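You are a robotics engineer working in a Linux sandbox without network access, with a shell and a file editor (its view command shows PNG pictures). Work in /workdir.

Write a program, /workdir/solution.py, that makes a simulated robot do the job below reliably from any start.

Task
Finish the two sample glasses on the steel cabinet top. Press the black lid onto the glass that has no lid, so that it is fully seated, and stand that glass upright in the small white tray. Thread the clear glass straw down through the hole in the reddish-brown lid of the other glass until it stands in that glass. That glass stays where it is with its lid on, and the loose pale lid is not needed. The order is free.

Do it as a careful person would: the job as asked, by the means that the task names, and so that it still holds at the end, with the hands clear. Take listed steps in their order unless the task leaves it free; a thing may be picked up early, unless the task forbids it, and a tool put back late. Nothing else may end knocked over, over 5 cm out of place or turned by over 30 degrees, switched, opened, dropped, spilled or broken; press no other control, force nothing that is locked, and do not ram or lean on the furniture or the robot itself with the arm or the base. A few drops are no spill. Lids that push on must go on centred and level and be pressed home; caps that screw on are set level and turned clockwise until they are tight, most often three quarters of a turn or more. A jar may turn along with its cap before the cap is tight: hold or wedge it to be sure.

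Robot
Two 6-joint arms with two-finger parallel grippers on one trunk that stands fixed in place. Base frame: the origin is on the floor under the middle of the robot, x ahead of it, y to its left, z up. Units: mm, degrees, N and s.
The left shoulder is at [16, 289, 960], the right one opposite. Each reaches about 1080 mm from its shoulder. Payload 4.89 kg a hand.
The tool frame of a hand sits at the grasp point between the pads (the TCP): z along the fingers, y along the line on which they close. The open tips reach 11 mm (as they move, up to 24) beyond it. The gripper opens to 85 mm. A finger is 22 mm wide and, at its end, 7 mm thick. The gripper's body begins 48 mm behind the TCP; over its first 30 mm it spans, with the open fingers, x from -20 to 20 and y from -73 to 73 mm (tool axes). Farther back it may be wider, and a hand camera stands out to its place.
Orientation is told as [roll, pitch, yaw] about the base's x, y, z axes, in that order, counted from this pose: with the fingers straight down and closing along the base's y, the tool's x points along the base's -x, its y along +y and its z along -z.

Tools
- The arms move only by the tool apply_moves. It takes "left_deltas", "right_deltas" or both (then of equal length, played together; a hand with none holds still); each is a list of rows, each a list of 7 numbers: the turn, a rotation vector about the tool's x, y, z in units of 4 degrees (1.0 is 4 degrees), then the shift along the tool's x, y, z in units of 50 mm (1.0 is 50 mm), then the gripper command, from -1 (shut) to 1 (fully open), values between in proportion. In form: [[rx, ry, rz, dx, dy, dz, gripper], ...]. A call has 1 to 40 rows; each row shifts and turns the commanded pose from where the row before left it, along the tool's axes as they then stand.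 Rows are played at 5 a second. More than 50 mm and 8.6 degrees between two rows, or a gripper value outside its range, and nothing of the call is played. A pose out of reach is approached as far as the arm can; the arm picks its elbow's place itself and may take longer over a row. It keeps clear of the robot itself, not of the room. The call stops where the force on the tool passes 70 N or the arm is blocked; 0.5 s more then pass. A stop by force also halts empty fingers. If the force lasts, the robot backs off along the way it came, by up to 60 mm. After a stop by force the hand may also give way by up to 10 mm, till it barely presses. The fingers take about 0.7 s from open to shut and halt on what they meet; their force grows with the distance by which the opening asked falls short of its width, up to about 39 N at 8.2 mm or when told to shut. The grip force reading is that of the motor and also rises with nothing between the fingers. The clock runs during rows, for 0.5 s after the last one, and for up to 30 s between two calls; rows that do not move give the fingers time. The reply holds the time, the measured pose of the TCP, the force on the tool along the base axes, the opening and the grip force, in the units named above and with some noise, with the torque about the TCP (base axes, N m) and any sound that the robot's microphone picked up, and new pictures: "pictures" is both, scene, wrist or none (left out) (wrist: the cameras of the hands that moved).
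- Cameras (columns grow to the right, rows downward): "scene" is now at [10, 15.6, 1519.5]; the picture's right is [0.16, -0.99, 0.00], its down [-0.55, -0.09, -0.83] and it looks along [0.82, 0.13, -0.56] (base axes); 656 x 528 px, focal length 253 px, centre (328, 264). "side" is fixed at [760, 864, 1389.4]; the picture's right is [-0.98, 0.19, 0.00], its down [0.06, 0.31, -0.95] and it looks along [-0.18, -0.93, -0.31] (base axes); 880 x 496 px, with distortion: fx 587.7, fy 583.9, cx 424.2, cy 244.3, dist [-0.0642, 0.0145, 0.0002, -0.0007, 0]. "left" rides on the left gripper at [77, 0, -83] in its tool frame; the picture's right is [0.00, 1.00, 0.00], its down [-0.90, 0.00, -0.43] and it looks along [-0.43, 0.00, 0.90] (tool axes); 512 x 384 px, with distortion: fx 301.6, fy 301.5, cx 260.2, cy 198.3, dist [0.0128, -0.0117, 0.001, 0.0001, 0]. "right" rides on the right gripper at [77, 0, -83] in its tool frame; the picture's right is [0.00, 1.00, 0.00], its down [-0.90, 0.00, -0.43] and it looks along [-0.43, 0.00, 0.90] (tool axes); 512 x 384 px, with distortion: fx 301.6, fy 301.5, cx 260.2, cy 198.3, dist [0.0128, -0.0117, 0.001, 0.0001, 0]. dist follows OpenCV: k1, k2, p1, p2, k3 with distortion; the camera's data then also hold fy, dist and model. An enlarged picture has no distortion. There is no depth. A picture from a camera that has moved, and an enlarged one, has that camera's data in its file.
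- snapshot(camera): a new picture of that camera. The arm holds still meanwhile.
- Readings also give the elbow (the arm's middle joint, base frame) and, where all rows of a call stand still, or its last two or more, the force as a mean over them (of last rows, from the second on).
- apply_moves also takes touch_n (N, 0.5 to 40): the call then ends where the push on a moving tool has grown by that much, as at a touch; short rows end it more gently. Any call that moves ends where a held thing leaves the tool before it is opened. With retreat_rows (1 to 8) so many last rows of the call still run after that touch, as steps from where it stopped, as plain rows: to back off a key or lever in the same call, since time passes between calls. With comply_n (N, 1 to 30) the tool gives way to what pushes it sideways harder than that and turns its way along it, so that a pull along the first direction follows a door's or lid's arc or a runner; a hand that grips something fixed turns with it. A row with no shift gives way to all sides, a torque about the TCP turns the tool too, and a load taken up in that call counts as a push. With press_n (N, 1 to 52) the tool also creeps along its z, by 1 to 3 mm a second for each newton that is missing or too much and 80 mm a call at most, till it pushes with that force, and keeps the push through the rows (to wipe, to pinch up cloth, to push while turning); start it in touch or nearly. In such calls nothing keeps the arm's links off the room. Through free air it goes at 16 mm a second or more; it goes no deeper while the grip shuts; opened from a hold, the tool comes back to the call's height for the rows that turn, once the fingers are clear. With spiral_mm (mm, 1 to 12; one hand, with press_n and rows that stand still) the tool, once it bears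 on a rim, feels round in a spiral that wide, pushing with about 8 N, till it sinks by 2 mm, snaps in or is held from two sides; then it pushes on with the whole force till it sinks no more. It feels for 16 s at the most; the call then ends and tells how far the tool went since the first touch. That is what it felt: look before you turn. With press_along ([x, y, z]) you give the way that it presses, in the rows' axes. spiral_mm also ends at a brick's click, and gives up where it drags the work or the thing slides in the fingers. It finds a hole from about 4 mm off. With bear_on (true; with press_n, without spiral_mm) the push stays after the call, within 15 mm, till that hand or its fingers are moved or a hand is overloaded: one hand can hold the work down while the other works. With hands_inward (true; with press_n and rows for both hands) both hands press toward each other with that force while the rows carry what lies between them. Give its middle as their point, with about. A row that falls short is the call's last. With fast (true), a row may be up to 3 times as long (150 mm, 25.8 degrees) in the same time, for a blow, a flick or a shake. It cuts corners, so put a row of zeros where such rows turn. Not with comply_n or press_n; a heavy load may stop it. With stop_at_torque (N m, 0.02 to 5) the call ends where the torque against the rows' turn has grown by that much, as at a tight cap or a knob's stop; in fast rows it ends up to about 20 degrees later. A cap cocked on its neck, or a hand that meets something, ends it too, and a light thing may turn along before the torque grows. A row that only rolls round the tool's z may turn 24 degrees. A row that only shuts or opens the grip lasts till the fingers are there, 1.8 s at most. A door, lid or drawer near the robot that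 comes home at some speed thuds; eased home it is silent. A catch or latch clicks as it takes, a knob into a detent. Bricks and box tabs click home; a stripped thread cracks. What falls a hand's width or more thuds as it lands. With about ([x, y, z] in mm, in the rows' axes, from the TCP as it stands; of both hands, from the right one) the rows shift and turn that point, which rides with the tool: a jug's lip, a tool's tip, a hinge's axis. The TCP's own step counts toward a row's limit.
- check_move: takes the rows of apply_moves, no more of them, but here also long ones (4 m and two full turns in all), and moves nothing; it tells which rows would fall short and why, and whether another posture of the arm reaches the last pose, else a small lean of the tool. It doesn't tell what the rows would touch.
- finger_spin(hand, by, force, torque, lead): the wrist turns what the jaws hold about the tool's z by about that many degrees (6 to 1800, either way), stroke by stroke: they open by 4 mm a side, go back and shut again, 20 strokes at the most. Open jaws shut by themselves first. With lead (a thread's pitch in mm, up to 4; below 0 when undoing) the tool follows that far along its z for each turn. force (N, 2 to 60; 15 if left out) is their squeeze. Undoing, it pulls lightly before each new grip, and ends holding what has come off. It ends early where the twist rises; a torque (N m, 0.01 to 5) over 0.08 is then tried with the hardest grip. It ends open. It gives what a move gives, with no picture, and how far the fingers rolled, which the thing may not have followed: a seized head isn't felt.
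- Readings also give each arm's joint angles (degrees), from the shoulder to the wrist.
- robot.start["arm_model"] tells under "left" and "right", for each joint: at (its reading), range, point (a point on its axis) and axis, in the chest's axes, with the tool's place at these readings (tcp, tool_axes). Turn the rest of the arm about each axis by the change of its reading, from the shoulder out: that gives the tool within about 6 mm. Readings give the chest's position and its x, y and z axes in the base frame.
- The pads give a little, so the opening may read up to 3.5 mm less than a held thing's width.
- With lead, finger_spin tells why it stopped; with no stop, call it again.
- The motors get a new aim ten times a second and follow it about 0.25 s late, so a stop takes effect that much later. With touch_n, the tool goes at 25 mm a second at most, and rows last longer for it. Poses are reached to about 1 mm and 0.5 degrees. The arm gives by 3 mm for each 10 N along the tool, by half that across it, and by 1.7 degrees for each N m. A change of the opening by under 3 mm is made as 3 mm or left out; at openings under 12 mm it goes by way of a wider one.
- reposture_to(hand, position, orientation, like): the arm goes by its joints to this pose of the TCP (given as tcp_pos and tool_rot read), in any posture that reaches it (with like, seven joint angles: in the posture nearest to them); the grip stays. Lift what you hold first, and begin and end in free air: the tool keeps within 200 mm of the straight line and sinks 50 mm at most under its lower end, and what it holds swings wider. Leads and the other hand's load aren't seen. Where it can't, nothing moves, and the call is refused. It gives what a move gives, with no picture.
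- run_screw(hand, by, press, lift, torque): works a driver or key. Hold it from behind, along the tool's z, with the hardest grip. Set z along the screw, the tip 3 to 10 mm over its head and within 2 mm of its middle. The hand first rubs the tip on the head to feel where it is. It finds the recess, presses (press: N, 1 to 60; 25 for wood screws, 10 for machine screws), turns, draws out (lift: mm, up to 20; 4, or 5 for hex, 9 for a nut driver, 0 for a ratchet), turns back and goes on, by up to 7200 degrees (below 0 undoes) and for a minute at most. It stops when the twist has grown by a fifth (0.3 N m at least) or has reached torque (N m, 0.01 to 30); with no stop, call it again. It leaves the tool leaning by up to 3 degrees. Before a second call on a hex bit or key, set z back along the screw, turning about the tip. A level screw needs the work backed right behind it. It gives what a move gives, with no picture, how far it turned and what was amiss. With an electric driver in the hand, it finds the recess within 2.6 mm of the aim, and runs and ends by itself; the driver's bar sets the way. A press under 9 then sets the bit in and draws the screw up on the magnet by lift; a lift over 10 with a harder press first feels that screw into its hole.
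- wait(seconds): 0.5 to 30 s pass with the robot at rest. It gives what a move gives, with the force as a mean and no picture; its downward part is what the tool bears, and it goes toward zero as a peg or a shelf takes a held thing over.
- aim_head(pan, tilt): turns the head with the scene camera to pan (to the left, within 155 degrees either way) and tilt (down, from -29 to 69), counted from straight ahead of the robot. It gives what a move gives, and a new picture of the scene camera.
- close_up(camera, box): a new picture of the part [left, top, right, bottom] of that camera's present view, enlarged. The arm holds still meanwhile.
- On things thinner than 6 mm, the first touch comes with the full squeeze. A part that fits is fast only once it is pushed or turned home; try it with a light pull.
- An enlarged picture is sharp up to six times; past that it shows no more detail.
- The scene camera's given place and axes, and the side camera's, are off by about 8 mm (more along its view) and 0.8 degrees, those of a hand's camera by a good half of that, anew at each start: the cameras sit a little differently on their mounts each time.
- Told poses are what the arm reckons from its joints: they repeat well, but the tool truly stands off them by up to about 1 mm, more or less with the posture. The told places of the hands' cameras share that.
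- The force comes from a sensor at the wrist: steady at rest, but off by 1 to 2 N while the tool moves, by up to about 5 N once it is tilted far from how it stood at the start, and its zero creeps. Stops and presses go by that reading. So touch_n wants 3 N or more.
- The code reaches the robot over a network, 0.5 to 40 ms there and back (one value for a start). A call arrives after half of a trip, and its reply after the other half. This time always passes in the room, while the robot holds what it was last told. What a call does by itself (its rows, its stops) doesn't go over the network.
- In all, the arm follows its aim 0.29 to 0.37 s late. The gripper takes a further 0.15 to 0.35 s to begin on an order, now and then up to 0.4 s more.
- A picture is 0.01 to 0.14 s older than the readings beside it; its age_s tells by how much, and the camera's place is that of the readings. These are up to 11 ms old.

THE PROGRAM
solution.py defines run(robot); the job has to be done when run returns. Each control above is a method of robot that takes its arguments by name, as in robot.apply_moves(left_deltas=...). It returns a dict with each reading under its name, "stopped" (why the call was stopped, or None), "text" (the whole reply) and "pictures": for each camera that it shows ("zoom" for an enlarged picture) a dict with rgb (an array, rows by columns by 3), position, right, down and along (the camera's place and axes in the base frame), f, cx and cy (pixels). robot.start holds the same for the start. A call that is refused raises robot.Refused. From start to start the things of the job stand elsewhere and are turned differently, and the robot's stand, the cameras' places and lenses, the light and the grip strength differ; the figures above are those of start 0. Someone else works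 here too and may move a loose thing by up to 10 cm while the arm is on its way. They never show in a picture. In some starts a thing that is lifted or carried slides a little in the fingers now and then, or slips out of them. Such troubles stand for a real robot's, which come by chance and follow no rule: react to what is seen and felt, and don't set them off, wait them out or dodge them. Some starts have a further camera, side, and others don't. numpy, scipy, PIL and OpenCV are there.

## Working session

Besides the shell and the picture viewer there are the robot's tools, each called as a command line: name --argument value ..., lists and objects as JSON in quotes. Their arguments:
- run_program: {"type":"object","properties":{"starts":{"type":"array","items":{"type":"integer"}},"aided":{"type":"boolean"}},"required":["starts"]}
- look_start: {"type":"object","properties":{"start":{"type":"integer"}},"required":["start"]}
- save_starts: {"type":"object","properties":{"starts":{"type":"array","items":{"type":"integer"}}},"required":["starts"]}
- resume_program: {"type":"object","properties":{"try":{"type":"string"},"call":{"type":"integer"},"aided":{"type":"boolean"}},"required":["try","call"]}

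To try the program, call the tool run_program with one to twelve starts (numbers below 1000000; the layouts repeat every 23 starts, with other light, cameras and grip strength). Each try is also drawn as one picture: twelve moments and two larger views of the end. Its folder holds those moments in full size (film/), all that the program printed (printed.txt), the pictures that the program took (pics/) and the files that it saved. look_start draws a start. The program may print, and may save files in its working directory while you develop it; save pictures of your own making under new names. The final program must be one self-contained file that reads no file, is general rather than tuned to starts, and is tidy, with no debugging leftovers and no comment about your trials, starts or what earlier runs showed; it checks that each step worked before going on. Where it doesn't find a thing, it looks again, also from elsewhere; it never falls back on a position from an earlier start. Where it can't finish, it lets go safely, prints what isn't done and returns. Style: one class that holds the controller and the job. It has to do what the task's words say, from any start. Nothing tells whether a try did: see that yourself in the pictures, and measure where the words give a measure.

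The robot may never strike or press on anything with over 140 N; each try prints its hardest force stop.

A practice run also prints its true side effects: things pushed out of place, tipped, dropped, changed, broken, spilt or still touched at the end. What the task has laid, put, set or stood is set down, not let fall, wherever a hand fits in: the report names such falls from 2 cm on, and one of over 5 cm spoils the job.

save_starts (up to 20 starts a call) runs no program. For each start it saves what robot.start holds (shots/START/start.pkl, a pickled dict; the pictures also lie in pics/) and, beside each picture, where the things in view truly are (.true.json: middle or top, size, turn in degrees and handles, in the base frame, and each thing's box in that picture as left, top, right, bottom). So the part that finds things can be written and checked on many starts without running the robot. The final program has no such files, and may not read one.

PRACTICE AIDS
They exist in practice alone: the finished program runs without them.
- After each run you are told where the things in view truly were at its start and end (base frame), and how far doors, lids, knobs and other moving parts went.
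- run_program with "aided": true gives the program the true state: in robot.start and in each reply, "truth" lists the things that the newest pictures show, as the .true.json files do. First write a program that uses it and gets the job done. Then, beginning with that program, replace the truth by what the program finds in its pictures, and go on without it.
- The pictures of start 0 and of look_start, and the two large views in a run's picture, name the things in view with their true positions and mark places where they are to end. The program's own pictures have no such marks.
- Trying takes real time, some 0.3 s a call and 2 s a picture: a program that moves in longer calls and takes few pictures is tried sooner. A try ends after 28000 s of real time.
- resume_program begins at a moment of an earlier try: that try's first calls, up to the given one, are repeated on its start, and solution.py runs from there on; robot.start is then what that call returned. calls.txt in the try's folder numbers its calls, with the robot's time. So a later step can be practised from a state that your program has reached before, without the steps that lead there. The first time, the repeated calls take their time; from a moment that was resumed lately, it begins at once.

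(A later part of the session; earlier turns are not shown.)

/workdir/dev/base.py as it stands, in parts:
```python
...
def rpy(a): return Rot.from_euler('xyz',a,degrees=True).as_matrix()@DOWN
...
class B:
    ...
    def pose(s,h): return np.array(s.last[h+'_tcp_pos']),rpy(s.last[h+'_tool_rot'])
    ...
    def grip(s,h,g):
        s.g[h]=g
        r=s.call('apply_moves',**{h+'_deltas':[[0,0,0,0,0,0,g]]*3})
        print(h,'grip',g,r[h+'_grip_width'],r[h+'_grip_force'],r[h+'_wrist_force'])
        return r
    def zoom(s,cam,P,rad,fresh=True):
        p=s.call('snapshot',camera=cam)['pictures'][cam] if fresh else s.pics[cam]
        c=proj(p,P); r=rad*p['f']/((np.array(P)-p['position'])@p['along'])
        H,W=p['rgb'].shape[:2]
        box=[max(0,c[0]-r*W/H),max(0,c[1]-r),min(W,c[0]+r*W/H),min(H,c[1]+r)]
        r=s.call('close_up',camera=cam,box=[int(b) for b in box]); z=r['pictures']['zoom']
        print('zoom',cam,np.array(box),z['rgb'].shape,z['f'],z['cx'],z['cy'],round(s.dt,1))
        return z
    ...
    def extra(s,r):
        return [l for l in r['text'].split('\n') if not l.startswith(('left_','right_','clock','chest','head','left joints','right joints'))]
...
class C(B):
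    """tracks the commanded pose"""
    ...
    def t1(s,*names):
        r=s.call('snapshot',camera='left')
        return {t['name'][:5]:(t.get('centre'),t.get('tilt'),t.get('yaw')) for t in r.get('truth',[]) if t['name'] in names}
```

```bash
cd /workdir; cut -c1-200 runs/027*/printed.txt | head -40; cat runs/027*/calls.txt | head -30; cut -c1-200 runs/028*/printed.txt | head -40
```

```text
left path [ 459.7  -35.6 1249.9] err [-0.3 -1.6 -0.1] 0.14 F [0.0, 0.0, -0.3] [-0.03, 0.02, -0.02] w 85.1 stop  t 3.9
left path [ 459.7  -35.2 1000.2] err [-0.3 -1.2  0.2] 0.1 F [0.0, -0.7, -0.5] [0.11, 0.01, -0.01] w 85.1 stop  t 5.9
left path [459.8 -34.8 938.3] err [-0.2 -0.8  0.3] 0.1 F [-0.4, -0.4, 0.3] [0.02, -0.06, 0.02] w 85.1 stop  t 7.5
left grip -1 74.7 30.6 [-0.5, -0.2, 0.2]
left path [ 459.4  -34.2 1150.1] err [-0.6 -0.2  0.1] 0.14 F [0.0, 0.1, -1.2] [-0.02, 0.0, -0.02] w 74.7 stop  t 11.6
left path [ 446.8  127.7 1199.4] err [-0.2 -0.3 -0.6] 0.1 F [0.1, -0.7, -0.6] [0.1, 0.03, 0.0] w 74.7 stop  t 13.2
right path [ 361.3   40.3 1173.9] err [ 0.68 -0.32 -0.56] 0.16 F [0.1, -1.0, 2.4] [-0.28, 0.17, 0.06] w 85.1 stop  t 16.5
right path [ 387.2   66.9 1050.7] err [ 0.   -0.3  -0.08] 0.24 F [-0.6, 0.0, 2.5] [-0.33, 0.15, -0.08] w 85.1 stop  t 17.9
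right path [ 444.7  124.  1021.6] err [ 1.02  0.32 -0.11] 0.16 F [-0.5, -0.3, 2.6] [-0.33, 0.14, -0.06] w 85.1 stop  t 19.7
right grip -1 68.8 30.7 [-0.3, -0.4, 3.1]
15 10 4 [ 0.18  4.7  14.29] [9.8, -0.2, 0.1] [1.0, -0.2, -0.7] [0.01, 0.15, 0.02] [444.8, 123.9, 1021.7] [] [([448.0, 127.0, 985.0], 0), ([447.0, 129.0, 1090.0], 10)]
2 10 4 [0.18 4.7  1.89] [9.8, -0.2, 0.1] [0.8, 0.3, -0.5] [-0.09, 0.15, 0.05] [444.8, 123.9, 1021.7] [] [([448.0, 127.0, 985.0], 0), ([447.0, 129.0, 1077.0], 10)]
2 10 1 [0.28 1.6  1.79] [9.8, -0.2, 0.1] [0.4, 0.1, -0.4] [-0.04, 0.08, -0.01] [444.8, 123.9, 1021.7] [] [([448.0, 127.0, 985.0], 0), ([447.0, 126.0, 1077.0], 10)]
2 10 -2 [ 0.48 -1.06  2.  ] [9.9, -0.2, 0.1] [1.0, 2.6, -0.6] [0.04, 0.08, -0.01] [444.4, 123.1, 1021.9] [] [([447.0, 126.0, 985.0], 0), ([447.0, 123.0, 1077.0], 10)]
2 10 -4 [ 0.68 -2.06  2.12] [10.1, -0.2, 0.2] [0.5, 5.4, -0.7] [0.1, 0.11, -0.01] [444.6, 122.3, 1022.2] [] [([448.0, 126.0, 985.0], 1), ([447.0, 122.0, 1077.0], 10)]
1 10 -4 [ 0.18 -2.01  1.91] [10.0, -0.2, 0.2] [1.1, 4.9, 1.1] [0.04, 0.04, -0.01] [444.4, 122.4, 1022.2] [] [([447.0, 126.0, 985.0], 1), ([447.0, 122.0, 1077.0], 10)]
0 10 -4 [ 0.48 -2.36  1.22] [10.1, -0.2, 0.2] [0.3, 6.3, 1.8] [0.06, 0.1, 0.0] [444.6, 122.0, 1022.3] [] [([448.0, 125.0, 985.0], 1), ([447.0, 122.0, 1076.0], 10)]
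-1 10 -4 [ 0.48 -2.26  0.92] [10.1, -0.2, 0.2] [0.6, 6.5, 1.2] [0.05, 0.14, 0.0] [444.6, 122.0, 1022.3] [] [([448.0, 125.0, 985.0], 1), ([447.0, 122.0, 1076.0], 10)]
-2 10 -4 [ 0.23 -2.12 -0.37] [10.2, -0.1, 0.2] [0.0, 6.7, 2.5] [0.12, 0.11, -0.02] [444.4, 122.1, 1022.3] [] [([447.0, 125.0, 985.0], 1), ([447.0, 122.0, 1075.0], 10)]
-3 10 -4 [ 0.43 -1.86 -0.58] [10.1, -0.1, 0.2] [-0.3, 6.0, 4.5] [0.07, 0.11, -0.01] [444.5, 122.3, 1022.3] [] [([447.0, 126.0, 985.0], 1), ([447.0, 122.0, 1075.0], 10)]
-3 8 -4 [ 0.29 -1.86 -0.71] [8.4, 0.0, 0.2] [-0.5, 5.7, 4.7] [0.17, 0.16, -0.01] [444.4, 122.3, 1022.3] [] [([447.0, 126.0, 985.0], 1), ([447.0, 123.0, 1075.0], 9)]
-3 6 -4 [ 0.24 -2.04 -0.53] [6.5, 0.1, 0.2] [1.1, 4.5, 4.2] [0.21, 0.17, 0.0] [444.3, 122.3, 1022.3] [] [([447.0, 126.0, 985.0], 1), ([447.0, 123.0, 1075.0], 7)]
-3 4 -4 [ 0.4  -1.94 -0.71] [4.6, 0.4, 0.2] [0.3, 5.2, 4.6] [0.11, 0.17, -0.01] [444.4, 122.4, 1022.3] [] [([447.0, 126.0, 985.0], 1), ([447.0, 124.0, 1075.0], 5)]
-3 3 -4 [ 0.24 -2.35 -0.55] [3.5, -0.1, 0.2] [-0.7, 5.6, 5.9] [0.35, 0.05, 0.0] [444.5, 122.2, 1022.3] [] [([447.0, 125.0, 985.0], 1), ([447.0, 124.0, 1075.0], 4)]
-3 2 -4 [ 0.84 -2.07 -0.38] [2.4, -0.3, 0.2] [0.4, 6.2, 5.6] [0.12, 0.19, 0.04] [444.7, 122.5, 1022.2] [] [([448.0, 126.0, 985.0], 0), ([447.0, 124.0, 1075.0], 3)]
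-3 1 -4 [ 0.59 -1.84 -0.29] [1.4, -0.2, 0.2] [1.0, 5.3, 4.5] [0.28, -0.17, -0.03] [444.4, 122.5, 1022.1] [] [([447.0, 125.0, 985.0], 0), ([447.0, 125.0, 1075.0], 2)]
-3 0 -4 [ 0.69 -1.91 -0.1 ] [0.4, -0.2, 0.2] [0.2, 5.5, 5.6] [0.4, -0.22, -0.03] [444.5, 122.4, 1022.0] [] [([447.0, 125.0, 985.0], 0), ([447.0, 125.0, 1075.0], 1)]
-3 -1 -4 [ 0.2  -2.87 -0.2 ] [-1.0, 0.0, 0.2] [0.6, 1.7, 5.1] [0.04, -0.02, 0.02] [444.5, 122.8, 1021.7] [] [([447.0, 126.0, 985.0], 0), ([447.0, 124.0, 1075.0], 1)]
-5 0 -1 [ 0.74 -2.09 -0.2 ] [-0.4, -0.3, -0.1] [-0.8, -0.9, 9.3] [-0.12, -0.13, 0.01] [444.4, 123.7, 1021.6] [] [([448.0, 127.0, 985.0], 0), ([447.0, 125.0, 1075.0], 0)]
-7 0 -1 [ 0.69 -1.69  0.  ] [-0.4, -0.4, -0.1] [0.2, -0.7, 15.4] [-0.05, 0.08, -0.04] [444.4, 123.8, 1021.6] [] [([448.0, 127.0, 985.0], 0), ([447.0, 125.0, 1075.0], 0)]
-9 0 -1 [ 0.89 -1.64  0.  ] [-0.5, -0.4, -0.1] [-1.6, -0.8, 16.6] [-0.16, -0.03, 0.03] [444.4, 123.8, 1021.6] [] [([448.0, 127.0, 985.0], 0), ([447.0, 125.0, 1075.0], 0)]
-11 0 -1 [ 0.84 -1.64  0.  ] [-0.5, -0.5, -0.1] [-0.3, -0.2, 22.3] [-0.11, 0.06, 0.08] [444.3, 123.8, 1021.6] [] [([447.0, 127.0, 985.0], 0), ([447.0, 125.0, 1075.0], 0)]
-13 0 -1 [ 0.88 -1.84 -0.9 ] [-0.5, -0.6, -0.1] [-0.7, 0.2, 25.9] [-0.13, -0.1, -0.08] [444.2, 123.7, 1021.6] [] [([447.0, 127.0, 985.0], 0), ([447.0, 126.0, 1075.0], 1)]
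-15 0 -1 [ 0.78 -1.78 -2.8 ] [-0.6, -0.6, -0.1] [-0.6, -0.3, 26.1] [-0.07, -0.01, -0.11] [444.2, 123.6, 1021.6] [] [([447.0, 127.0, 985.0], 0), ([447.0, 126.0, 1075.0], 1)]
-17 0 -1 [ 0.68 -1.58 -5.  ] [-0.6, -0.6, -0.1] [-0.4, -0.1, 25.9] [-0.11, -0.01, -0.13] [444.1, 123.6, 1021.6] [] [([447.0, 127.0, 985.0], 0), ([447.0, 126.0, 1075.0], 1)]
-19 0 -1 [ 0.78 -1.78 -7.  ] [-0.6, -0.6, -0.1] [0.2, -1.0, 24.7] [-0.07, 0.05, 0.07] [444.1, 123.6, 1021.6] [] [([447.0, 127.0, 985.0], 0), ([447.0, 126.0, 1075.0], 1)]
-21 0 -1 [ 0.98 -1.68 -9.1 ] [-0.6, -0.6, -0.1] [0.7, -0.5, 25.1] [-0.06, 0.09, 0.19] [444.1, 123.6, 1021.6] [] [([447.0, 127.0, 985.0], 0), ([447.0, 126.0, 1075.0], 1)]
zoom side [450.5  239.61 589.13 317.75] (497, 880, 3) 3447.5 -162.3 34.3 0.9
1 1.9 s apply_moves
2 3.9 s apply_moves
3 5.9 s apply_moves
4 7.5 s apply_moves
5 9.8 s apply_moves
6 11.6 s apply_moves
7 13.2 s apply_moves
8 16.5 s apply_moves
9 17.9 s apply_moves
10 19.7 s apply_moves
11 22.0 s apply_moves
12 23.6 s apply_moves
13 25.0 s apply_moves
14 25.1 s snapshot
15 27.1 s apply_moves
16 28.5 s apply_moves
17 28.6 s snapshot
18 29.8 s apply_moves
19 31.2 s apply_moves
20 31.2 s snapshot
21 32.5 s apply_moves
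22 33.9 s apply_moves
23 33.9 s snapshot
24 35.0 s apply_moves
25 36.4 s apply_moves
26 36.4 s snapshot
27 37.3 s apply_moves
28 38.7 s apply_moves
29 38.7 s snapshot
30 39.6 s apply_moves
15 10 4 [-0.11  3.84 15.03] [10.1, 0.0, 0.1] [0.2, -0.3, -0.4] [0.01, 0.06, -0.01] [597.0, 46.8, 1022.2] [] [([601.0, 50.0, 985.0], 0), ([601.0, 53.0, 1082.0], 10)]
2 10 4 [0.39 3.64 3.03] [10.1, 0.0, 0.1] [0.5, -0.4, -0.4] [0.04, 0.08, -0.01] [597.1, 46.8, 1022.2] [] [([601.0, 50.0, 985.0], 0), ([601.0, 53.0, 1069.0], 10)]
2 10 1 [-0.21  1.14  2.53] [10.1, 0.0, 0.1] [0.0, -0.1, -1.3] [0.02, 0.02, -0.01] [597.1, 46.8, 1022.2] [] [([601.0, 50.0, 985.0], 0), ([600.0, 50.0, 1069.0], 10)]
2 10 -2 [ 0.13 -0.79  2.64] [10.3, -0.1, 0.1] [0.3, 3.3, -0.5] [0.06, 0.06, -0.01] [597.3, 45.8, 1022.2] [] [([601.0, 50.0, 985.0], 0), ([601.0, 48.0, 1069.0], 10)]
2 10 -4 [ 0.22 -2.05  2.75] [10.4, -0.1, 0.2] [0.2, 6.2, 0.0] [0.1, 0.04, -0.02] [597.3, 44.8, 1022.3] [] [([601.0, 49.0, 985.0], 0), ([601.0, 47.0, 1069.0], 10)]
1 10 -4 [ 0.59 -2.15  2.65] [10.4, 0.0, 0.2] [-0.8, 6.8, 1.7] [0.05, 0.09, -0.01] [597.6, 44.6, 1022.4] [] [([601.0, 48.0, 985.0], 0), ([601.0, 47.0, 1069.0], 10)]
0 10 -4 [ 0.22 -2.29  2.34] [10.3, -0.1, 0.2] [0.0, 7.3, 4.0] [-0.01, 0.06, -0.01] [597.3, 44.5, 1022.4] [] [([601.0, 48.0, 985.0], 1), ([601.0, 46.0, 1069.0], 10)]
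-1 10 -4 [ 0.42 -1.69  0.84] [10.3, -0.1, 0.2] [-1.1, 6.1, 3.1] [0.02, -0.01, -0.02] [597.4, 44.7, 1022.4] [] [([601.0, 49.0, 985.0], 0), ([601.0, 47.0, 1067.0], 10)]
-2 10 -4 [ 0.42 -1.99  0.64] [10.3, -0.1, 0.2] [-0.8, 6.6, 3.4] [0.07, 0.04, -0.01] [597.4, 44.5, 1022.4] [] [([601.0, 48.0, 985.0], 1), ([601.0, 47.0, 1067.0], 10)]
-3 10 -4 [ 0.02 -2.09 -0.06] [10.3, -0.1, 0.2] [0.2, 6.6, 4.3] [0.08, -0.01, -0.03] [597.2, 44.4, 1022.5] [] [([601.0, 48.0, 985.0], 1), ([600.0, 47.0, 1066.0], 10)]
-4 10 -4 [ 0.02 -2.03 -0.76] [10.2, -0.1, 0.2] [-1.1, 7.0, 5.3] [0.04, -0.03, -0.05] [597.4, 44.3, 1022.5] [] [([601.0, 48.0, 985.0], 1), ([601.0, 47.0, 1066.0], 10)]
-5 10 -4 [-0.01 -1.89 -1.26] [10.3, 0.0, 0.2] [-1.2, 7.4, 6.1] [0.09, 0.08, -0.02] [597.3, 44.4, 1022.5] [] [([601.0, 48.0, 985.0], 1), ([601.0, 47.0, 1065.0], 10)]
-6 10 -4 [ 0.29 -1.65 -1.25] [10.4, 0.0, 0.2] [-1.6, 7.5, 8.0] [0.12, 0.09, -0.03] [597.4, 44.5, 1022.5] [] [([601.0, 48.0, 985.0], 1), ([601.0, 47.0, 1065.0], 10)]
-4 8 -4 [ 0.28 -1.85 -1.37] [8.5, -0.2, -0.2] [-0.6, 7.0, 3.6] [0.21, 0.0, 0.01] [597.4, 44.5, 1022.4] [] [([601.0, 48.0, 985.0], 0), ([601.0, 47.0, 1065.0], 8)]
-4 6 -4 [ 0.2  -1.85 -1.16] [6.6, 0.0, -0.1] [0.1, 6.3, 4.5] [0.28, 0.0, 0.01] [597.4, 44.5, 1022.4] [] [([601.0, 48.0, 985.0], 0), ([601.0, 47.0, 1065.0], 7)]
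-4 4 -4 [ 0.37 -1.97 -0.74] [4.4, -0.2, 0.0] [-1.5, 6.2, 4.7] [0.24, 0.08, -0.01] [597.4, 44.6, 1022.3] [] [([601.0, 48.0, 985.0], 0), ([601.0, 48.0, 1066.0], 4)]
-4 3 -4 [ 0.13 -2.24 -0.46] [3.4, -0.1, 0.1] [0.3, 7.0, 4.5] [0.27, -0.04, 0.02] [597.3, 44.3, 1022.4] [] [([601.0, 48.0, 985.0], 0), ([601.0, 47.0, 1066.0], 3)]
-4 2 -4 [ 0.41 -2.11 -0.38] [2.4, -0.3, 0.1] [-1.6, 6.7, 6.6] [0.41, -0.11, -0.03] [597.5, 44.4, 1022.3] [] [([601.0, 48.0, 985.0], 0), ([601.0, 48.0, 1066.0], 2)]
-4 1 -4 [ 0.74 -2.08 -0.19] [1.4, -0.1, 0.2] [-1.7, 6.1, 6.6] [0.4, -0.15, -0.02] [597.6, 44.5, 1022.3] [] [([601.0, 48.0, 985.0], 0), ([601.0, 48.0, 1066.0], 1)]
-4 0 -4 [ 0.45 -2.15  0.  ] [0.4, -0.4, 0.2] [-0.9, 6.3, 5.7] [0.35, -0.19, 0.02] [597.4, 44.5, 1022.3] [] [([601.0, 48.0, 985.0], 0), ([601.0, 48.0, 1067.0], 0)]
-4 -1 -4 [ 0.27 -3.41 -0.1 ] [-1.1, -0.2, -0.2] [0.6, 2.1, 5.7] [-0.03, -0.03, 0.02] [596.9, 46.2, 1022.1] [] [([600.0, 50.0, 985.0], 0), ([601.0, 47.0, 1066.0], 1)]
-5 0 -1 [ 0.51 -2.49 -0.1 ] [-0.5, -0.3, -0.2] [-0.2, -1.6, 6.8] [-0.06, -0.14, -0.06] [596.8, 47.1, 1022.0] [] [([600.0, 51.0, 985.0], 0), ([601.0, 48.0, 1067.0], 1)]
-7 0 -1 [ 0.65 -2.42 -0.1 ] [-0.6, -0.4, -0.2] [-1.1, -0.8, 10.7] [-0.1, -0.14, -0.06] [596.9, 47.1, 1022.0] [] [([600.0, 51.0, 985.0], 0), ([601.0, 48.0, 1066.0], 1)]
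-9 0 -1 [ 0.69 -2.42 -0.2 ] [-0.6, -0.5, -0.2] [-1.7, -0.5, 15.8] [-0.12, 0.01, -0.04] [596.9, 47.1, 1022.1] [] [([600.0, 51.0, 985.0], 0), ([601.0, 48.0, 1066.0], 1)]
```

```bash
cd /workdir; cat > dev/e1.py <<'E'
import io,contextlib
def run(robot):
    b=C(robot); b.g={'left':-1,'right':-1}
    G=np.array([447,127,0.]); a=np.array([0,0,27.])
    Rk=rpy([10,0,0]); b.cmd['left']=(G+[0,-3,1061]-Rk@a,Rk)
    N=('black plastic lid','drinking glass')
    def q(f,*a,**k):
        with contextlib.redirect_stdout(io.StringIO()): return f(*a,**k)
    def mv(z,roll=0,dy=0,dx=0,pr=True):
        Rk=rpy([roll,0,0])
        r0=q(b.line,'left',G+[dx,1+dy,1059+z]-Rk@a,Rk,step=1,turn=1,about=a); r=q(b.still,'left',4)
        p,Rm=b.pose('left')
        if pr: print(z,roll,dy,p+Rm@a-G-[0,0,1059],r['left_tool_rot'],r['left_wrist_force'],r['left_wrist_torque'],b.extra(r0),b.extra(r),r0['stopped'],list(b.t1(*N).values()))
        return r0
    mv(-3,10,-4)
    for roll in (7,5,3,2): mv(-3,roll,-3)
    mv(-3,2,-1); mv(-3,2,0); mv(-3,1,0); mv(-3,0,0)
    for z in (-6,-9,-12,-16,-20,-25,-30,-35,-40,-44,-47,-50,-53):
        r=mv(z,0,0)
        if r['stopped'] or b.last['left_wrist_force'][2]>60: break
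    b.zoom('side',G+[0,0,1060],70)
E
cat dev/base.py dev/e1.py > solution.py
```

```text
(no output)
```

resume_program --try "runs/027_start8" --call 25 --aided true

```text
start 8: the program ran to its end; ended at 97 s after 68 calls; force stops 0; side effects: glass is still touched; black lid is still touched; picture: runs/031_start8/film.png
truly, at the start (base frame, mm): drinking glass middle [447.0, 127.0, 985.0], turned 84.0 degrees; white weighing tray top [595.0, 222.0, 913.0], turned 132.0 degrees; glass straw middle [682.0, -226.0, 915.0], turned -3.0 degrees; dark-lidded drinking glass middle [600.0, 50.0, 985.0], turned 148.0 degrees; dark bamboo lid middle [600.0, 50.0, 1058.0], turned 148.0 degrees; black plastic lid middle [460.0, -35.0, 927.0], turned -45.0 degrees
truly, at the end (base frame, mm): drinking glass middle [447.0, 127.0, 985.0], turned 84.0 degrees; white weighing tray top [595.0, 222.0, 913.0], turned 132.0 degrees; glass straw middle [682.0, -226.0, 915.0], turned -3.0 degrees; dark-lidded drinking glass middle [600.0, 50.0, 985.0], turned 148.0 degrees; black plastic lid middle [448.0, 125.0, 1073.0], turned -45.0 degrees; dark bamboo lid middle [600.0, 50.0, 1058.0], turned 148.0 degrees; weighing tray middle [595.0, 222.0, 917.0], turned 132.0 degrees; top supply cabinet drawer middle [618.0, 89.0, 779.0], slid to 0.0 (shut 0.0, open 475.0); second supply cabinet drawer middle [618.0, 89.0, 635.0], slid to 0.0 (shut 0.0, open 475.0)
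truly, parts that move: top supply cabinet drawer slides from 0 (shut) to 475 (open) mm: 0 at the start, 0 to 0 on the way, 0 at the end; second supply cabinet drawer slides from 0 (shut) to 475 (open) mm: 0 at the start, 0 to 0 on the way, 0 at the end
e [([447.0, 127.0, 985.0], 0, 84.0), ([447.0, 127.0, 1075.0], 2, -45.0)]
-3 0 0 [ 0.44 -0.01 -0.3 ] [0.2, -0.3, -0.1] [0.2, -0.5, 5.6] [0.27, -0.17, 0.01] [] [] None [([447.0, 127.0, 985.0], 0, 84.0), ([447.0, 127.0, 1075.0], 1, -45.0)]
-6 0 0 [ 0.39 -0.3  -0.3 ] [0.0, -0.2, -0.1] [0.2, 0.8, 11.9] [0.22, -0.12, 0.1] [] [] None [([447.0, 127.0, 985.0], 0, 84.0), ([447.0, 127.0, 1075.0], 0, -45.0)]
-9 0 0 [ 0.59 -0.19 -0.4 ] [-0.2, -0.2, -0.1] [-2.8, -1.4, 19.1] [0.17, -0.05, 0.02] [] [] None [([447.0, 127.0, 985.0], 0, 84.0), ([447.0, 127.0, 1075.0], 0, -45.0)]
-12 0 0 [ 0.79 -0.21 -1.1 ] [0.2, -0.2, -0.1] [-0.3, -2.1, 23.5] [0.33, 0.1, 0.0] [] [] None [([447.0, 127.0, 985.0], 0, 84.0), ([447.0, 127.0, 1075.0], 1, -45.0)]
-16 0 0 [ 0.89 -0.46 -4.2 ] [0.3, -0.4, -0.1] [-0.6, -1.7, 25.5] [0.34, -0.07, 0.0] [] [] None [([447.0, 127.0, 985.0], 0, 84.0), ([448.0, 127.0, 1075.0], 2, -45.0)]
-20 0 0 [ 1.29 -0.26 -8.  ] [0.3, -0.4, -0.1] [-0.9, -1.1, 26.3] [0.37, 0.01, 0.06] [] [] None [([447.0, 127.0, 985.0], 0, 84.0), ([448.0, 127.0, 1075.0], 2, -45.0)]
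-25 0 0 [  1.19  -0.06 -13.1 ] [0.3, -0.4, -0.1] [-0.3, -1.8, 25.2] [0.34, 0.04, 0.03] [] [] None [([447.0, 127.0, 985.0], 0, 84.0), ([447.0, 127.0, 1075.0], 2, -45.0)]
-30 0 0 [  1.44  -1.21 -18.9 ] [0.2, -0.3, -0.1] [-0.6, -3.8, 23.5] [0.4, -0.05, 0.07] [] [] None [([447.0, 127.0, 985.0], 0, 84.0), ([448.0, 126.0, 1074.0], 5, -45.0)]
-35 0 0 [  1.55  -1.75 -24.9 ] [0.1, -0.1, -0.2] [0.7, -5.8, 20.7] [0.32, 0.09, 0.01] [] [] None [([447.0, 127.0, 985.0], 0, 84.0), ([448.0, 126.0, 1074.0], 8, -45.0)]
-40 0 0 [  1.79  -2.05 -28.1 ] [-0.1, -0.2, -0.1] [-0.4, -5.0, 25.1] [0.12, 0.07, 0.03] [] [] None [([447.0, 127.0, 985.0], 0, 84.0), ([448.0, 125.0, 1073.0], 9, -45.0)]
-44 0 0 [  1.84  -1.85 -28.4 ] [-0.1, -0.3, -0.1] [-0.3, -3.6, 34.2] [0.32, -0.14, -0.07] [] [] None [([447.0, 127.0, 985.0], 0, 84.0), ([448.0, 125.0, 1073.0], 9, -45.0)]
-47 0 0 [  1.74  -1.74 -28.7 ] [-0.3, -0.5, -0.1] [-1.5, -1.6, 40.5] [0.15, -0.32, -0.06] [] [] None [([447.0, 127.0, 985.0], 0, 84.0), ([448.0, 125.0, 1073.0], 9, -45.0)]
-50 0 0 [  2.23  -1.84 -29.9 ] [-0.5, -0.7, 0.0] [-2.5, -1.4, 45.6] [-0.14, 0.08, -0.02] [] [] None [([447.0, 127.0, 985.0], 0, 84.0), ([448.0, 125.0, 1073.0], 9, -45.0)]
-53 0 0 [  2.13  -1.67 -31.19] [-1.0, -0.7, 0.1] [-0.1, -1.6, 47.2] [-0.35, 0.07, 0.08] [] [] None [([447.0, 127.0, 985.0], 0, 84.0), ([448.0, 125.0, 1073.0], 9, -45.0)]
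zoom side [438.95 233.1  600.68 324.26] (497, 880, 3) 2956.0 -74.3 61.8 0.8
```

```bash
cd /workdir; cat > dev/e1.py <<'E'
import io,contextlib
def run(robot):
    b=C(robot); b.g={'left':-1,'right':-1}
    G=np.array([447,127,0.]); a=np.array([0,0,27.])
    Rk=rpy([10,0,0]); b.cmd['left']=(G+[0,-3,1061]-Rk@a,Rk)
    N=('black plastic lid','drinking glass')
    def q(f,*a,**k):
        with contextlib.redirect_stdout(io.StringIO()): return f(*a,**k)
    def mv(z,roll=0,dy=0,dx=0,pr=True,step=1):
        Rk=rpy([roll,0,0])
        r0=q(b.line,'left',G+[dx,1+dy,1059+z]-Rk@a,Rk,step=step,turn=1,about=a); r=q(b.still,'left',4)
        p,Rm=b.pose('left')
        if pr: print(z,roll,dy,p+Rm@a-G-[0,0,1059],r['left_tool_rot'],r['left_wrist_force'],r['left_wrist_torque'],b.extra(r0),b.extra(r),r0['stopped'],list(b.t1(*N).values()))
        return r0
    mv(-3,10,-4)
    for roll in (7,5,3,2): mv(-3,roll,-3)
    mv(-3,2,-1); mv(-3,2,0); mv(-3,1,0); mv(-2,0,0); mv(-1,0,0)
    b.grip('left',1); print(b.t1(*N))
    mv(40,step=20); b.grip('left',-0.1)
    mv(30,step=5)
    for z in (27,25,23,21,19,16,13,10,7,4,1,-2,-4,-6):
        r=mv(z,0,0)
        if r['stopped'] or b.last['left_wrist_force'][2]>62: break
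    b.zoom('side',G+[0,0,1060],70)
E
cat dev/base.py dev/e1.py > solution.py
```

```text
(no output)
```

resume_program --try "runs/027_start8" --call 25 --aided true

```text
start 8: the program ran to its end; ended at 111 s after 83 calls; force stops 0; side effects: glass is still touched; black lid is still touched; picture: runs/032_start8/film.png
truly, at the start (base frame, mm): drinking glass middle [447.0, 127.0, 985.0], turned 84.0 degrees; white weighing tray top [595.0, 222.0, 913.0], turned 132.0 degrees; glass straw middle [682.0, -226.0, 915.0], turned -3.0 degrees; dark-lidded drinking glass middle [600.0, 50.0, 985.0], turned 148.0 degrees; dark bamboo lid middle [600.0, 50.0, 1058.0], turned 148.0 degrees; black plastic lid middle [460.0, -35.0, 927.0], turned -45.0 degrees
truly, at the end (base frame, mm): drinking glass middle [449.0, 125.0, 985.0], turned 84.0 degrees; white weighing tray top [595.0, 222.0, 913.0], turned 132.0 degrees; glass straw middle [682.0, -226.0, 915.0], turned -3.0 degrees; dark-lidded drinking glass middle [600.0, 50.0, 985.0], turned 148.0 degrees; black plastic lid middle [450.0, 125.0, 1074.0], turned -47.0 degrees; dark bamboo lid middle [600.0, 50.0, 1058.0], turned 148.0 degrees; weighing tray middle [595.0, 222.0, 917.0], turned 132.0 degrees; top supply cabinet drawer middle [618.0, 89.0, 779.0], slid to 0.0 (shut 0.0, open 475.0); second supply cabinet drawer middle [618.0, 89.0, 635.0], slid to 0.0 (shut 0.0, open 475.0)
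truly, parts that move: top supply cabinet drawer slides from 0 (shut) to 475 (open) mm: 0 at the start, 0 to 0 on the way, 0 at the end; second supply cabinet drawer slides from 0 (shut) to 475 (open) mm: 0 at the start, 0 to 0 on the way, 0 at the end
0, 84.0), ([450.0, 126.0, 1073.0], 11, -46.0)]
27 0 0 [-0.19 -0.11 30.3 ] [0.4, 0.2, -0.2] [-1.2, -0.5, 5.9] [0.19, 0.08, 0.0] [] [] None [([448.0, 127.0, 985.0], 0, 84.0), ([450.0, 126.0, 1073.0], 11, -46.0)]
25 0 0 [-0.69  0.28 29.8 ] [0.6, 0.2, -0.2] [-2.0, 0.1, 11.0] [0.34, 0.12, 0.03] [] [] None [([448.0, 127.0, 985.0], 0, 84.0), ([450.0, 126.0, 1073.0], 10, -46.0)]
23 0 0 [-0.69  0.88 29.5 ] [0.8, 0.4, -0.1] [-4.2, 1.3, 13.2] [0.36, 0.24, 0.05] [] [] None [([448.0, 127.0, 985.0], 0, 84.0), ([450.0, 126.0, 1073.0], 10, -46.0)]
21 0 0 [-0.64  1.27 29.  ] [1.0, 0.3, -0.1] [-2.9, 2.2, 17.8] [0.55, 0.26, 0.04] [] [] None [([448.0, 127.0, 985.0], 0, 84.0), ([450.0, 126.0, 1073.0], 10, -46.0)]
19 0 0 [-0.39  1.77 28.51] [1.2, 0.4, -0.1] [-5.0, 4.2, 22.6] [0.66, 0.32, 0.04] [] [] None [([448.0, 126.0, 985.0], 0, 84.0), ([450.0, 126.0, 1073.0], 9, -46.0)]
16 0 0 [-0.74  2.66 28.61] [1.4, 0.3, 0.1] [-3.9, 5.4, 29.2] [0.84, 0.38, 0.0] [] [] None [([448.0, 126.0, 985.0], 0, 84.0), ([450.0, 125.0, 1073.0], 9, -46.0)]
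13 0 0 [-0.69  2.51 28.41] [1.3, 0.4, 0.1] [-6.7, 6.0, 35.1] [0.81, 0.54, 0.05] [] [] None [([448.0, 126.0, 985.0], 0, 84.0), ([450.0, 125.0, 1074.0], 8, -46.0)]
10 0 0 [ 0.    2.61 29.81] [1.3, 0.2, 0.2] [-0.5, -0.9, 5.6] [0.09, 0.15, 0.05] [] ['stopped in row 2 (left hand): the held thing left the tool; the commanded pose is now the measured one'] None [([449.0, 126.0, 985.0], 0, 84.0), ([451.0, 125.0, 1074.0], 8, -46.0)]
7 0 0 [-0.3   2.66 28.61] [1.4, 0.2, 0.2] [-1.1, 0.1, 10.6] [0.15, 0.15, 0.03] [] [] None [([449.0, 125.0, 985.0], 0, 84.0), ([450.0, 125.0, 1074.0], 5, -46.0)]
4 0 0 [-0.1   2.71 28.51] [1.3, 0.2, 0.2] [-1.2, 0.3, 15.2] [0.12, 0.19, 0.05] [] [] None [([449.0, 125.0, 985.0], 0, 84.0), ([450.0, 125.0, 1074.0], 5, -46.0)]
1 0 0 [-0.54  3.46 28.61] [1.2, 0.5, 0.2] [-2.1, 1.5, 23.6] [0.31, 0.34, -0.14] [] [] None [([449.0, 125.0, 985.0], 0, 84.0), ([450.0, 125.0, 1074.0], 5, -46.0)]
-2 0 0 [-0.64  3.42 28.41] [1.1, 0.5, 0.1] [-2.2, 1.1, 28.3] [0.29, 0.42, 0.04] [] [] None [([449.0, 125.0, 985.0], 0, 84.0), ([450.0, 125.0, 1074.0], 5, -46.0)]
-4 0 0 [-0.74  3.47 28.31] [1.0, 0.5, 0.1] [-2.5, 1.1, 33.2] [0.29, 0.47, 0.11] [] [] None [([449.0, 125.0, 985.0], 0, 84.0), ([450.0, 125.0, 1074.0], 5, -46.0)]
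-6 0 0 [-0.69  3.37 26.61] [1.2, 0.2, 0.0] [-5.3, 2.7, 38.7] [0.2, 0.56, -0.04] [] [] None [([449.0, 125.0, 985.0], 0, 84.0), ([450.0, 125.0, 1074.0], 4, -47.0)]
zoom side [438.95 233.1  600.68 324.26] (497, 880, 3) 2956.0 -74.3 61.8 0.9
```

```bash
cd /workdir; d=$(ls -d runs/*|tail -1); cut -c1-220 $d/printed.txt
```

```text
-3 10 -4 [ 0.23 -2.12 -0.57] [10.2, -0.1, 0.2] [0.0, 7.4, 4.3] [0.07, 0.16, 0.01] [] [] None [([447.0, 125.0, 985.0], 1, 84.0), ([447.0, 122.0, 1075.0], 10, -44.0)]
-3 7 -3 [ 0.35 -1.46 -0.79] [7.1, 0.1, 0.1] [0.0, 3.8, 4.7] [0.11, 0.25, -0.01] [] [] None [([448.0, 126.0, 985.0], 0, 84.0), ([447.0, 124.0, 1075.0], 7, -45.0)]
-3 5 -3 [ 0.34 -1.85 -0.79] [5.2, 0.1, 0.2] [0.2, 4.3, 4.8] [0.16, 0.09, -0.01] [] [] None [([447.0, 126.0, 985.0], 1, 84.0), ([447.0, 124.0, 1075.0], 5, -45.0)]
-3 3 -3 [ 0.49 -1.65 -0.55] [3.5, 0.0, 0.2] [0.6, 4.3, 4.5] [0.19, -0.02, -0.05] [] [] None [([447.0, 126.0, 985.0], 0, 84.0), ([447.0, 124.0, 1075.0], 4, -45.0)]
-3 2 -3 [ 0.89 -1.52 -0.57] [2.5, -0.2, 0.2] [-0.3, 3.6, 5.9] [0.32, 0.11, 0.02] [] [] None [([448.0, 126.0, 985.0], 0, 84.0), ([448.0, 125.0, 1075.0], 3, -45.0)]
-3 2 -1 [ 0.69 -0.56 -0.58] [2.2, -0.2, 0.2] [2.0, 0.3, 3.5] [0.15, 0.02, 0.03] [] [] None [([447.0, 126.0, 985.0], 0, 84.0), ([447.0, 126.0, 1075.0], 3, -45.0)]
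-3 2 0 [ 0.64  0.09 -0.58] [2.1, -0.3, 0.2] [1.9, -0.7, 4.5] [0.19, -0.19, -0.08] [] [] None [([447.0, 127.0, 985.0], 0, 84.0), ([447.0, 126.0, 1075.0], 2, -45.0)]
-3 1 0 [ 0.7   0.36 -0.19] [1.2, -0.2, -0.3] [-0.5, -1.2, 3.6] [0.2, -0.16, -0.01] [] [] None [([447.0, 127.0, 985.0], 0, 84.0), ([447.0, 127.0, 1075.0], 2, -45.0)]
-2 0 0 [ 0.95 -0.01  0.2 ] [0.2, -0.1, -0.1] [-0.2, -0.7, 3.8] [0.24, -0.06, 0.01] [] [] None [([447.0, 127.0, 985.0], 0, 84.0), ([447.0, 127.0, 1076.0], 1, -45.0)]
-1 0 0 [-0.19  0.19 -0.3 ] [0.2, 0.2, -0.2] [0.8, -0.6, 1.2] [0.08, 0.08, 0.01] [] [] None [([447.0, 127.0, 985.0], 0, 84.0), ([447.0, 127.0, 1075.0], 1, -45.0)]
left grip 1 85.1 0.1 [0.1, -0.3, -0.4]
{'drink': ([448.0, 127.0, 985.0], 0, 84.0), 'black': ([450.0, 126.0, 1073.0], 11, -46.0)}
40 0 0 [-0.49 -0.01 40.  ] [0.2, 0.2, -0.2] [-0.3, -0.6, -1.4] [0.08, -0.05, -0.02] [] [] None [([448.0, 127.0, 985.0], 0, 84.0), ([450.0, 126.0, 1073.0], 11, -46.0)]
left grip -0.1 38.5 0.0 [-0.3, -0.5, -1.5]
30 0 0 [ 0.01 -0.11 30.6 ] [0.2, 0.2, -0.2] [-0.6, -0.1, -0.2] [0.03, -0.04, 0.0] [] [] None [([448.0, 127.0, 985.0], 0, 84.0), ([450.0, 126.0, 1073.0], 11, -46.0)]
27 0 0 [-0.19 -0.11 30.3 ] [0.4, 0.2, -0.2] [-1.2, -0.5, 5.9] [0.19, 0.08, 0.0] [] [] None [([448.0, 127.0, 985.0], 0, 84.0), ([450.0, 126.0, 1073.0], 11, -46.0)]
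25 0 0 [-0.69  0.28 29.8 ] [0.6, 0.2, -0.2] [-2.0, 0.1, 11.0] [0.34, 0.12, 0.03] [] [] None [([448.0, 127.0, 985.0], 0, 84.0), ([450.0, 126.0, 1073.0], 10, -46.0)]
23 0 0 [-0.69  0.88 29.5 ] [0.8, 0.4, -0.1] [-4.2, 1.3, 13.2] [0.36, 0.24, 0.05] [] [] None [([448.0, 127.0, 985.0], 0, 84.0), ([450.0, 126.0, 1073.0], 10, -46.0)]
21 0 0 [-0.64  1.27 29.  ] [1.0, 0.3, -0.1] [-2.9, 2.2, 17.8] [0.55, 0.26, 0.04] [] [] None [([448.0, 127.0, 985.0], 0, 84.0), ([450.0, 126.0, 1073.0], 10, -46.0)]
19 0 0 [-0.39  1.77 28.51] [1.2, 0.4, -0.1] [-5.0, 4.2, 22.6] [0.66, 0.32, 0.04] [] [] None [([448.0, 126.0, 985.0], 0, 84.0), ([450.0, 126.0, 1073.0], 9, -46.0)]
16 0 0 [-0.74  2.66 28.61] [1.4, 0.3, 0.1] [-3.9, 5.4, 29.2] [0.84, 0.38, 0.0] [] [] None [([448.0, 126.0, 985.0], 0, 84.0), ([450.0, 125.0, 1073.0], 9, -46.0)]
13 0 0 [-0.69  2.51 28.41] [1.3, 0.4, 0.1] [-6.7, 6.0, 35.1] [0.81, 0.54, 0.05] [] [] None [([448.0, 126.0, 985.0], 0, 84.0), ([450.0, 125.0, 1074.0], 8, -46.0)]
10 0 0 [ 0.    2.61 29.81] [1.3, 0.2, 0.2] [-0.5, -0.9, 5.6] [0.09, 0.15, 0.05] [] ['stopped in row 2 (left hand): the held thing left the tool; the commanded pose is now the measured one'] None [([449.0, 126.0, 985.0], 
7 0 0 [-0.3   2.66 28.61] [1.4, 0.2, 0.2] [-1.1, 0.1, 10.6] [0.15, 0.15, 0.03] [] [] None [([449.0, 125.0, 985.0], 0, 84.0), ([450.0, 125.0, 1074.0], 5, -46.0)]
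4 0 0 [-0.1   2.71 28.51] [1.3, 0.2, 0.2] [-1.2, 0.3, 15.2] [0.12, 0.19, 0.05] [] [] None [([449.0, 125.0, 985.0], 0, 84.0), ([450.0, 125.0, 1074.0], 5, -46.0)]
1 0 0 [-0.54  3.46 28.61] [1.2, 0.5, 0.2] [-2.1, 1.5, 23.6] [0.31, 0.34, -0.14] [] [] None [([449.0, 125.0, 985.0], 0, 84.0), ([450.0, 125.0, 1074.0], 5, -46.0)]
-2 0 0 [-0.64  3.42 28.41] [1.1, 0.5, 0.1] [-2.2, 1.1, 28.3] [0.29, 0.42, 0.04] [] [] None [([449.0, 125.0, 985.0], 0, 84.0), ([450.0, 125.0, 1074.0], 5, -46.0)]
-4 0 0 [-0.74  3.47 28.31] [1.0, 0.5, 0.1] [-2.5, 1.1, 33.2] [0.29, 0.47, 0.11] [] [] None [([449.0, 125.0, 985.0], 0, 84.0), ([450.0, 125.0, 1074.0], 5, -46.0)]
-6 0 0 [-0.69  3.37 26.61] [1.2, 0.2, 0.0] [-5.3, 2.7, 38.7] [0.2, 0.56, -0.04] [] [] None [([449.0, 125.0, 985.0], 0, 84.0), ([450.0, 125.0, 1074.0], 4, -47.0)]
zoom side [438.95 233.1  600.68 324.26] (497, 880, 3) 2956.0 -74.3 61.8 0.9
```

```bash
cd /workdir; cat > dev/e1.py <<'E'
import io,contextlib
def run(robot):
    b=C(robot); b.g={'left':-1,'right':-1}
    G=np.array([447.5,127,0.]); a=np.array([0,0,27.])
    Rk=rpy([10,0,0]); b.cmd['left']=(G+[-0.5,-3,1061]-Rk@a,Rk)
    N=('black plastic lid','drinking glass')
    def q(f,*a,**k):
        with contextlib.redirect_stdout(io.StringIO()): return f(*a,**k)
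    def mv(z,th=0,be=-90,push=0,yaw=0,pr=True,step=1):
        u=np.array([np.cos(np.radians(be)),np.sin(np.radians(be)),0])
        Rk=Rot.from_rotvec(np.cross([0,0,1],u)*np.radians(th)).as_matrix()@rpy([0,0,yaw])
        r0=q(b.line,'left',G+[0,0.7,1059+z]+u*push-Rk@a,Rk,step=step,turn=1,about=a); r=q(b.still,'left',3)
        p,Rm=b.pose('left')
        if pr: print(z,th,be,push,yaw,p+Rm@a-G-[0,0,1059],r['left_tool_rot'],r['left_wrist_force'],r['left_wrist_torque'],b.extra(r0),r0['stopped'],list(b.t1(*N).values()))
        return r0
    mv(-3,10,-90,3.5); mv(-4,4,-90,3)
    for yaw in (3,6,9,12,15,18,21,24,12,0): mv(-4,4,-90,3,yaw)
    for be in range(-70,291,20): mv(-4,4,be,3)
    b.zoom('side',G+[0,0,1060],70)
E
cat dev/base.py dev/e1.py > solution.py
```

```text
(no output)
```

resume_program --try "runs/027_start8" --call 25 --aided true

```text
start 8: the program ran to its end; ended at 116 s after 95 calls; force stops 0; side effects: glass is still touched; black lid is still touched; picture: runs/033_start8/film.png
truly, at the start (base frame, mm): drinking glass middle [447.0, 127.0, 985.0], turned 84.0 degrees; white weighing tray top [595.0, 222.0, 913.0], turned 132.0 degrees; glass straw middle [682.0, -226.0, 915.0], turned -3.0 degrees; dark-lidded drinking glass middle [600.0, 50.0, 985.0], turned 148.0 degrees; dark bamboo lid middle [600.0, 50.0, 1058.0], turned 148.0 degrees; black plastic lid middle [460.0, -35.0, 927.0], turned -45.0 degrees
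truly, at the end (base frame, mm): drinking glass middle [443.0, 122.0, 985.0], turned 83.0 degrees; white weighing tray top [595.0, 222.0, 913.0], turned 132.0 degrees; glass straw middle [682.0, -226.0, 915.0], turned -3.0 degrees; dark-lidded drinking glass middle [600.0, 50.0, 985.0], turned 148.0 degrees; black plastic lid middle [445.0, 122.0, 1077.0], turned -37.0 degrees; dark bamboo lid middle [600.0, 50.0, 1058.0], turned 148.0 degrees; weighing tray middle [595.0, 222.0, 917.0], turned 132.0 degrees; top supply cabinet drawer middle [618.0, 89.0, 779.0], slid to 0.0 (shut 0.0, open 475.0); second supply cabinet drawer middle [618.0, 89.0, 635.0], slid to 0.0 (shut 0.0, open 475.0)
truly, parts that move: top supply cabinet drawer slides from 0 (shut) to 475 (open) mm: 0 at the start, 0 to 0 on the way, 0 at the end; second supply cabinet drawer slides from 0 (shut) to 475 (open) mm: 0 at the start, 0 to 0 on the way, 0 at the end
.21, 0.03, -0.03] [] None [([443.0, 123.0, 986.0], 2, 83.0), ([446.0, 125.0, 1075.0], 4, -38.0)]
-4 4 30 3 0 [ 1.26 -1.29 -0.23] [-1.7, 3.7, -0.2] [-3.8, -8.9, 7.9] [0.26, 0.28, -0.01] [] None [([443.0, 123.0, 986.0], 2, 83.0), ([446.0, 126.0, 1076.0], 4, -38.0)]
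-4 4 50 3 0 [ 1.28 -1.    0.27] [-3.2, 2.8, -0.1] [-3.2, -9.2, 10.0] [0.11, 0.24, 0.02] [] None [([443.0, 123.0, 986.0], 2, 83.0), ([446.0, 127.0, 1076.0], 5, -38.0)]
-4 4 70 3 0 [ 0.54 -0.78  0.87] [-4.0, 1.4, -0.2] [-1.7, -9.6, 9.9] [0.12, 0.13, -0.02] [] None [([443.0, 123.0, 986.0], 2, 83.0), ([444.0, 127.0, 1077.0], 5, -38.0)]
-4 4 90 3 0 [-0.   -0.73  1.27] [-4.1, 0.0, -0.1] [-0.3, -9.7, 10.3] [0.1, 0.2, -0.04] [] None [([442.0, 123.0, 986.0], 2, 83.0), ([443.0, 127.0, 1077.0], 5, -38.0)]
-4 4 110 3 0 [-0.59 -0.84  1.17] [-3.9, -1.1, -0.2] [0.2, -9.8, 10.4] [0.04, 0.07, 0.0] [] None [([442.0, 123.0, 986.0], 2, 83.0), ([443.0, 127.0, 1077.0], 4, -38.0)]
-4 4 130 3 0 [-1.07  0.38  1.26] [-2.8, -2.4, 0.1] [-0.7, -3.4, 11.2] [0.32, 0.01, 0.04] [] None [([442.0, 122.0, 986.0], 1, 83.0), ([442.0, 128.0, 1077.0], 3, -38.0)]
-4 4 150 3 0 [-2.04  0.31  0.75] [-1.9, -3.1, 0.1] [0.2, -2.2, 8.8] [0.1, 0.2, 0.04] [] None [([441.0, 122.0, 985.0], 1, 83.0), ([441.0, 128.0, 1076.0], 2, -38.0)]
-4 4 170 3 0 [-2.75 -0.33  0.25] [-0.7, -3.5, 0.1] [1.7, -1.3, 7.7] [0.06, 0.23, 0.05] [] None [([441.0, 122.0, 985.0], 0, 83.0), ([440.0, 127.0, 1076.0], 1, -38.0)]
-4 4 190 3 0 [-2.16 -1.31 -0.24] [0.4, -3.9, 0.1] [1.2, 0.8, 7.4] [-0.02, 0.14, 0.02] [] None [([442.0, 121.0, 985.0], 0, 83.0), ([440.0, 126.0, 1075.0], 0, -38.0)]
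-4 4 210 3 0 [-1.46 -1.85 -0.33] [1.8, -3.7, -0.1] [-0.1, 1.5, 5.8] [0.04, -0.02, 0.0] [] None [([442.0, 121.0, 985.0], 0, 83.0), ([441.0, 125.0, 1075.0], 2, -38.0)]
-4 4 230 3 0 [-0.84 -2.64 -0.33] [3.1, -2.9, 0.1] [-0.9, 1.2, 6.3] [0.06, -0.13, 0.03] [] None [([442.0, 121.0, 985.0], 0, 83.0), ([442.0, 124.0, 1076.0], 3, -38.0)]
-4 4 250 3 0 [-0.51 -3.16 -0.32] [3.9, -1.9, 0.2] [-2.0, 1.4, 8.6] [0.02, -0.28, 0.02] [] None [([442.0, 122.0, 985.0], 0, 83.0), ([443.0, 123.0, 1076.0], 4, -37.0)]
-4 4 270 3 0 [ 0.32 -3.51  0.37] [4.0, -0.7, 0.3] [-2.4, 1.2, 7.6] [-0.05, -0.25, 0.01] [] None [([443.0, 122.0, 985.0], 0, 83.0), ([444.0, 122.0, 1076.0], 5, -37.0)]
-4 4 290 3 0 [ 0.72 -3.57  0.67] [3.9, 1.0, 0.4] [-3.5, 1.1, 8.4] [0.04, -0.22, 0.01] [] None [([443.0, 122.0, 985.0], 0, 83.0), ([445.0, 122.0, 1077.0], 5, -37.0)]
zoom side [438.69 233.14 600.48 324.33] (497, 880, 3) 2956.0 -74.3 61.8 0.9
```

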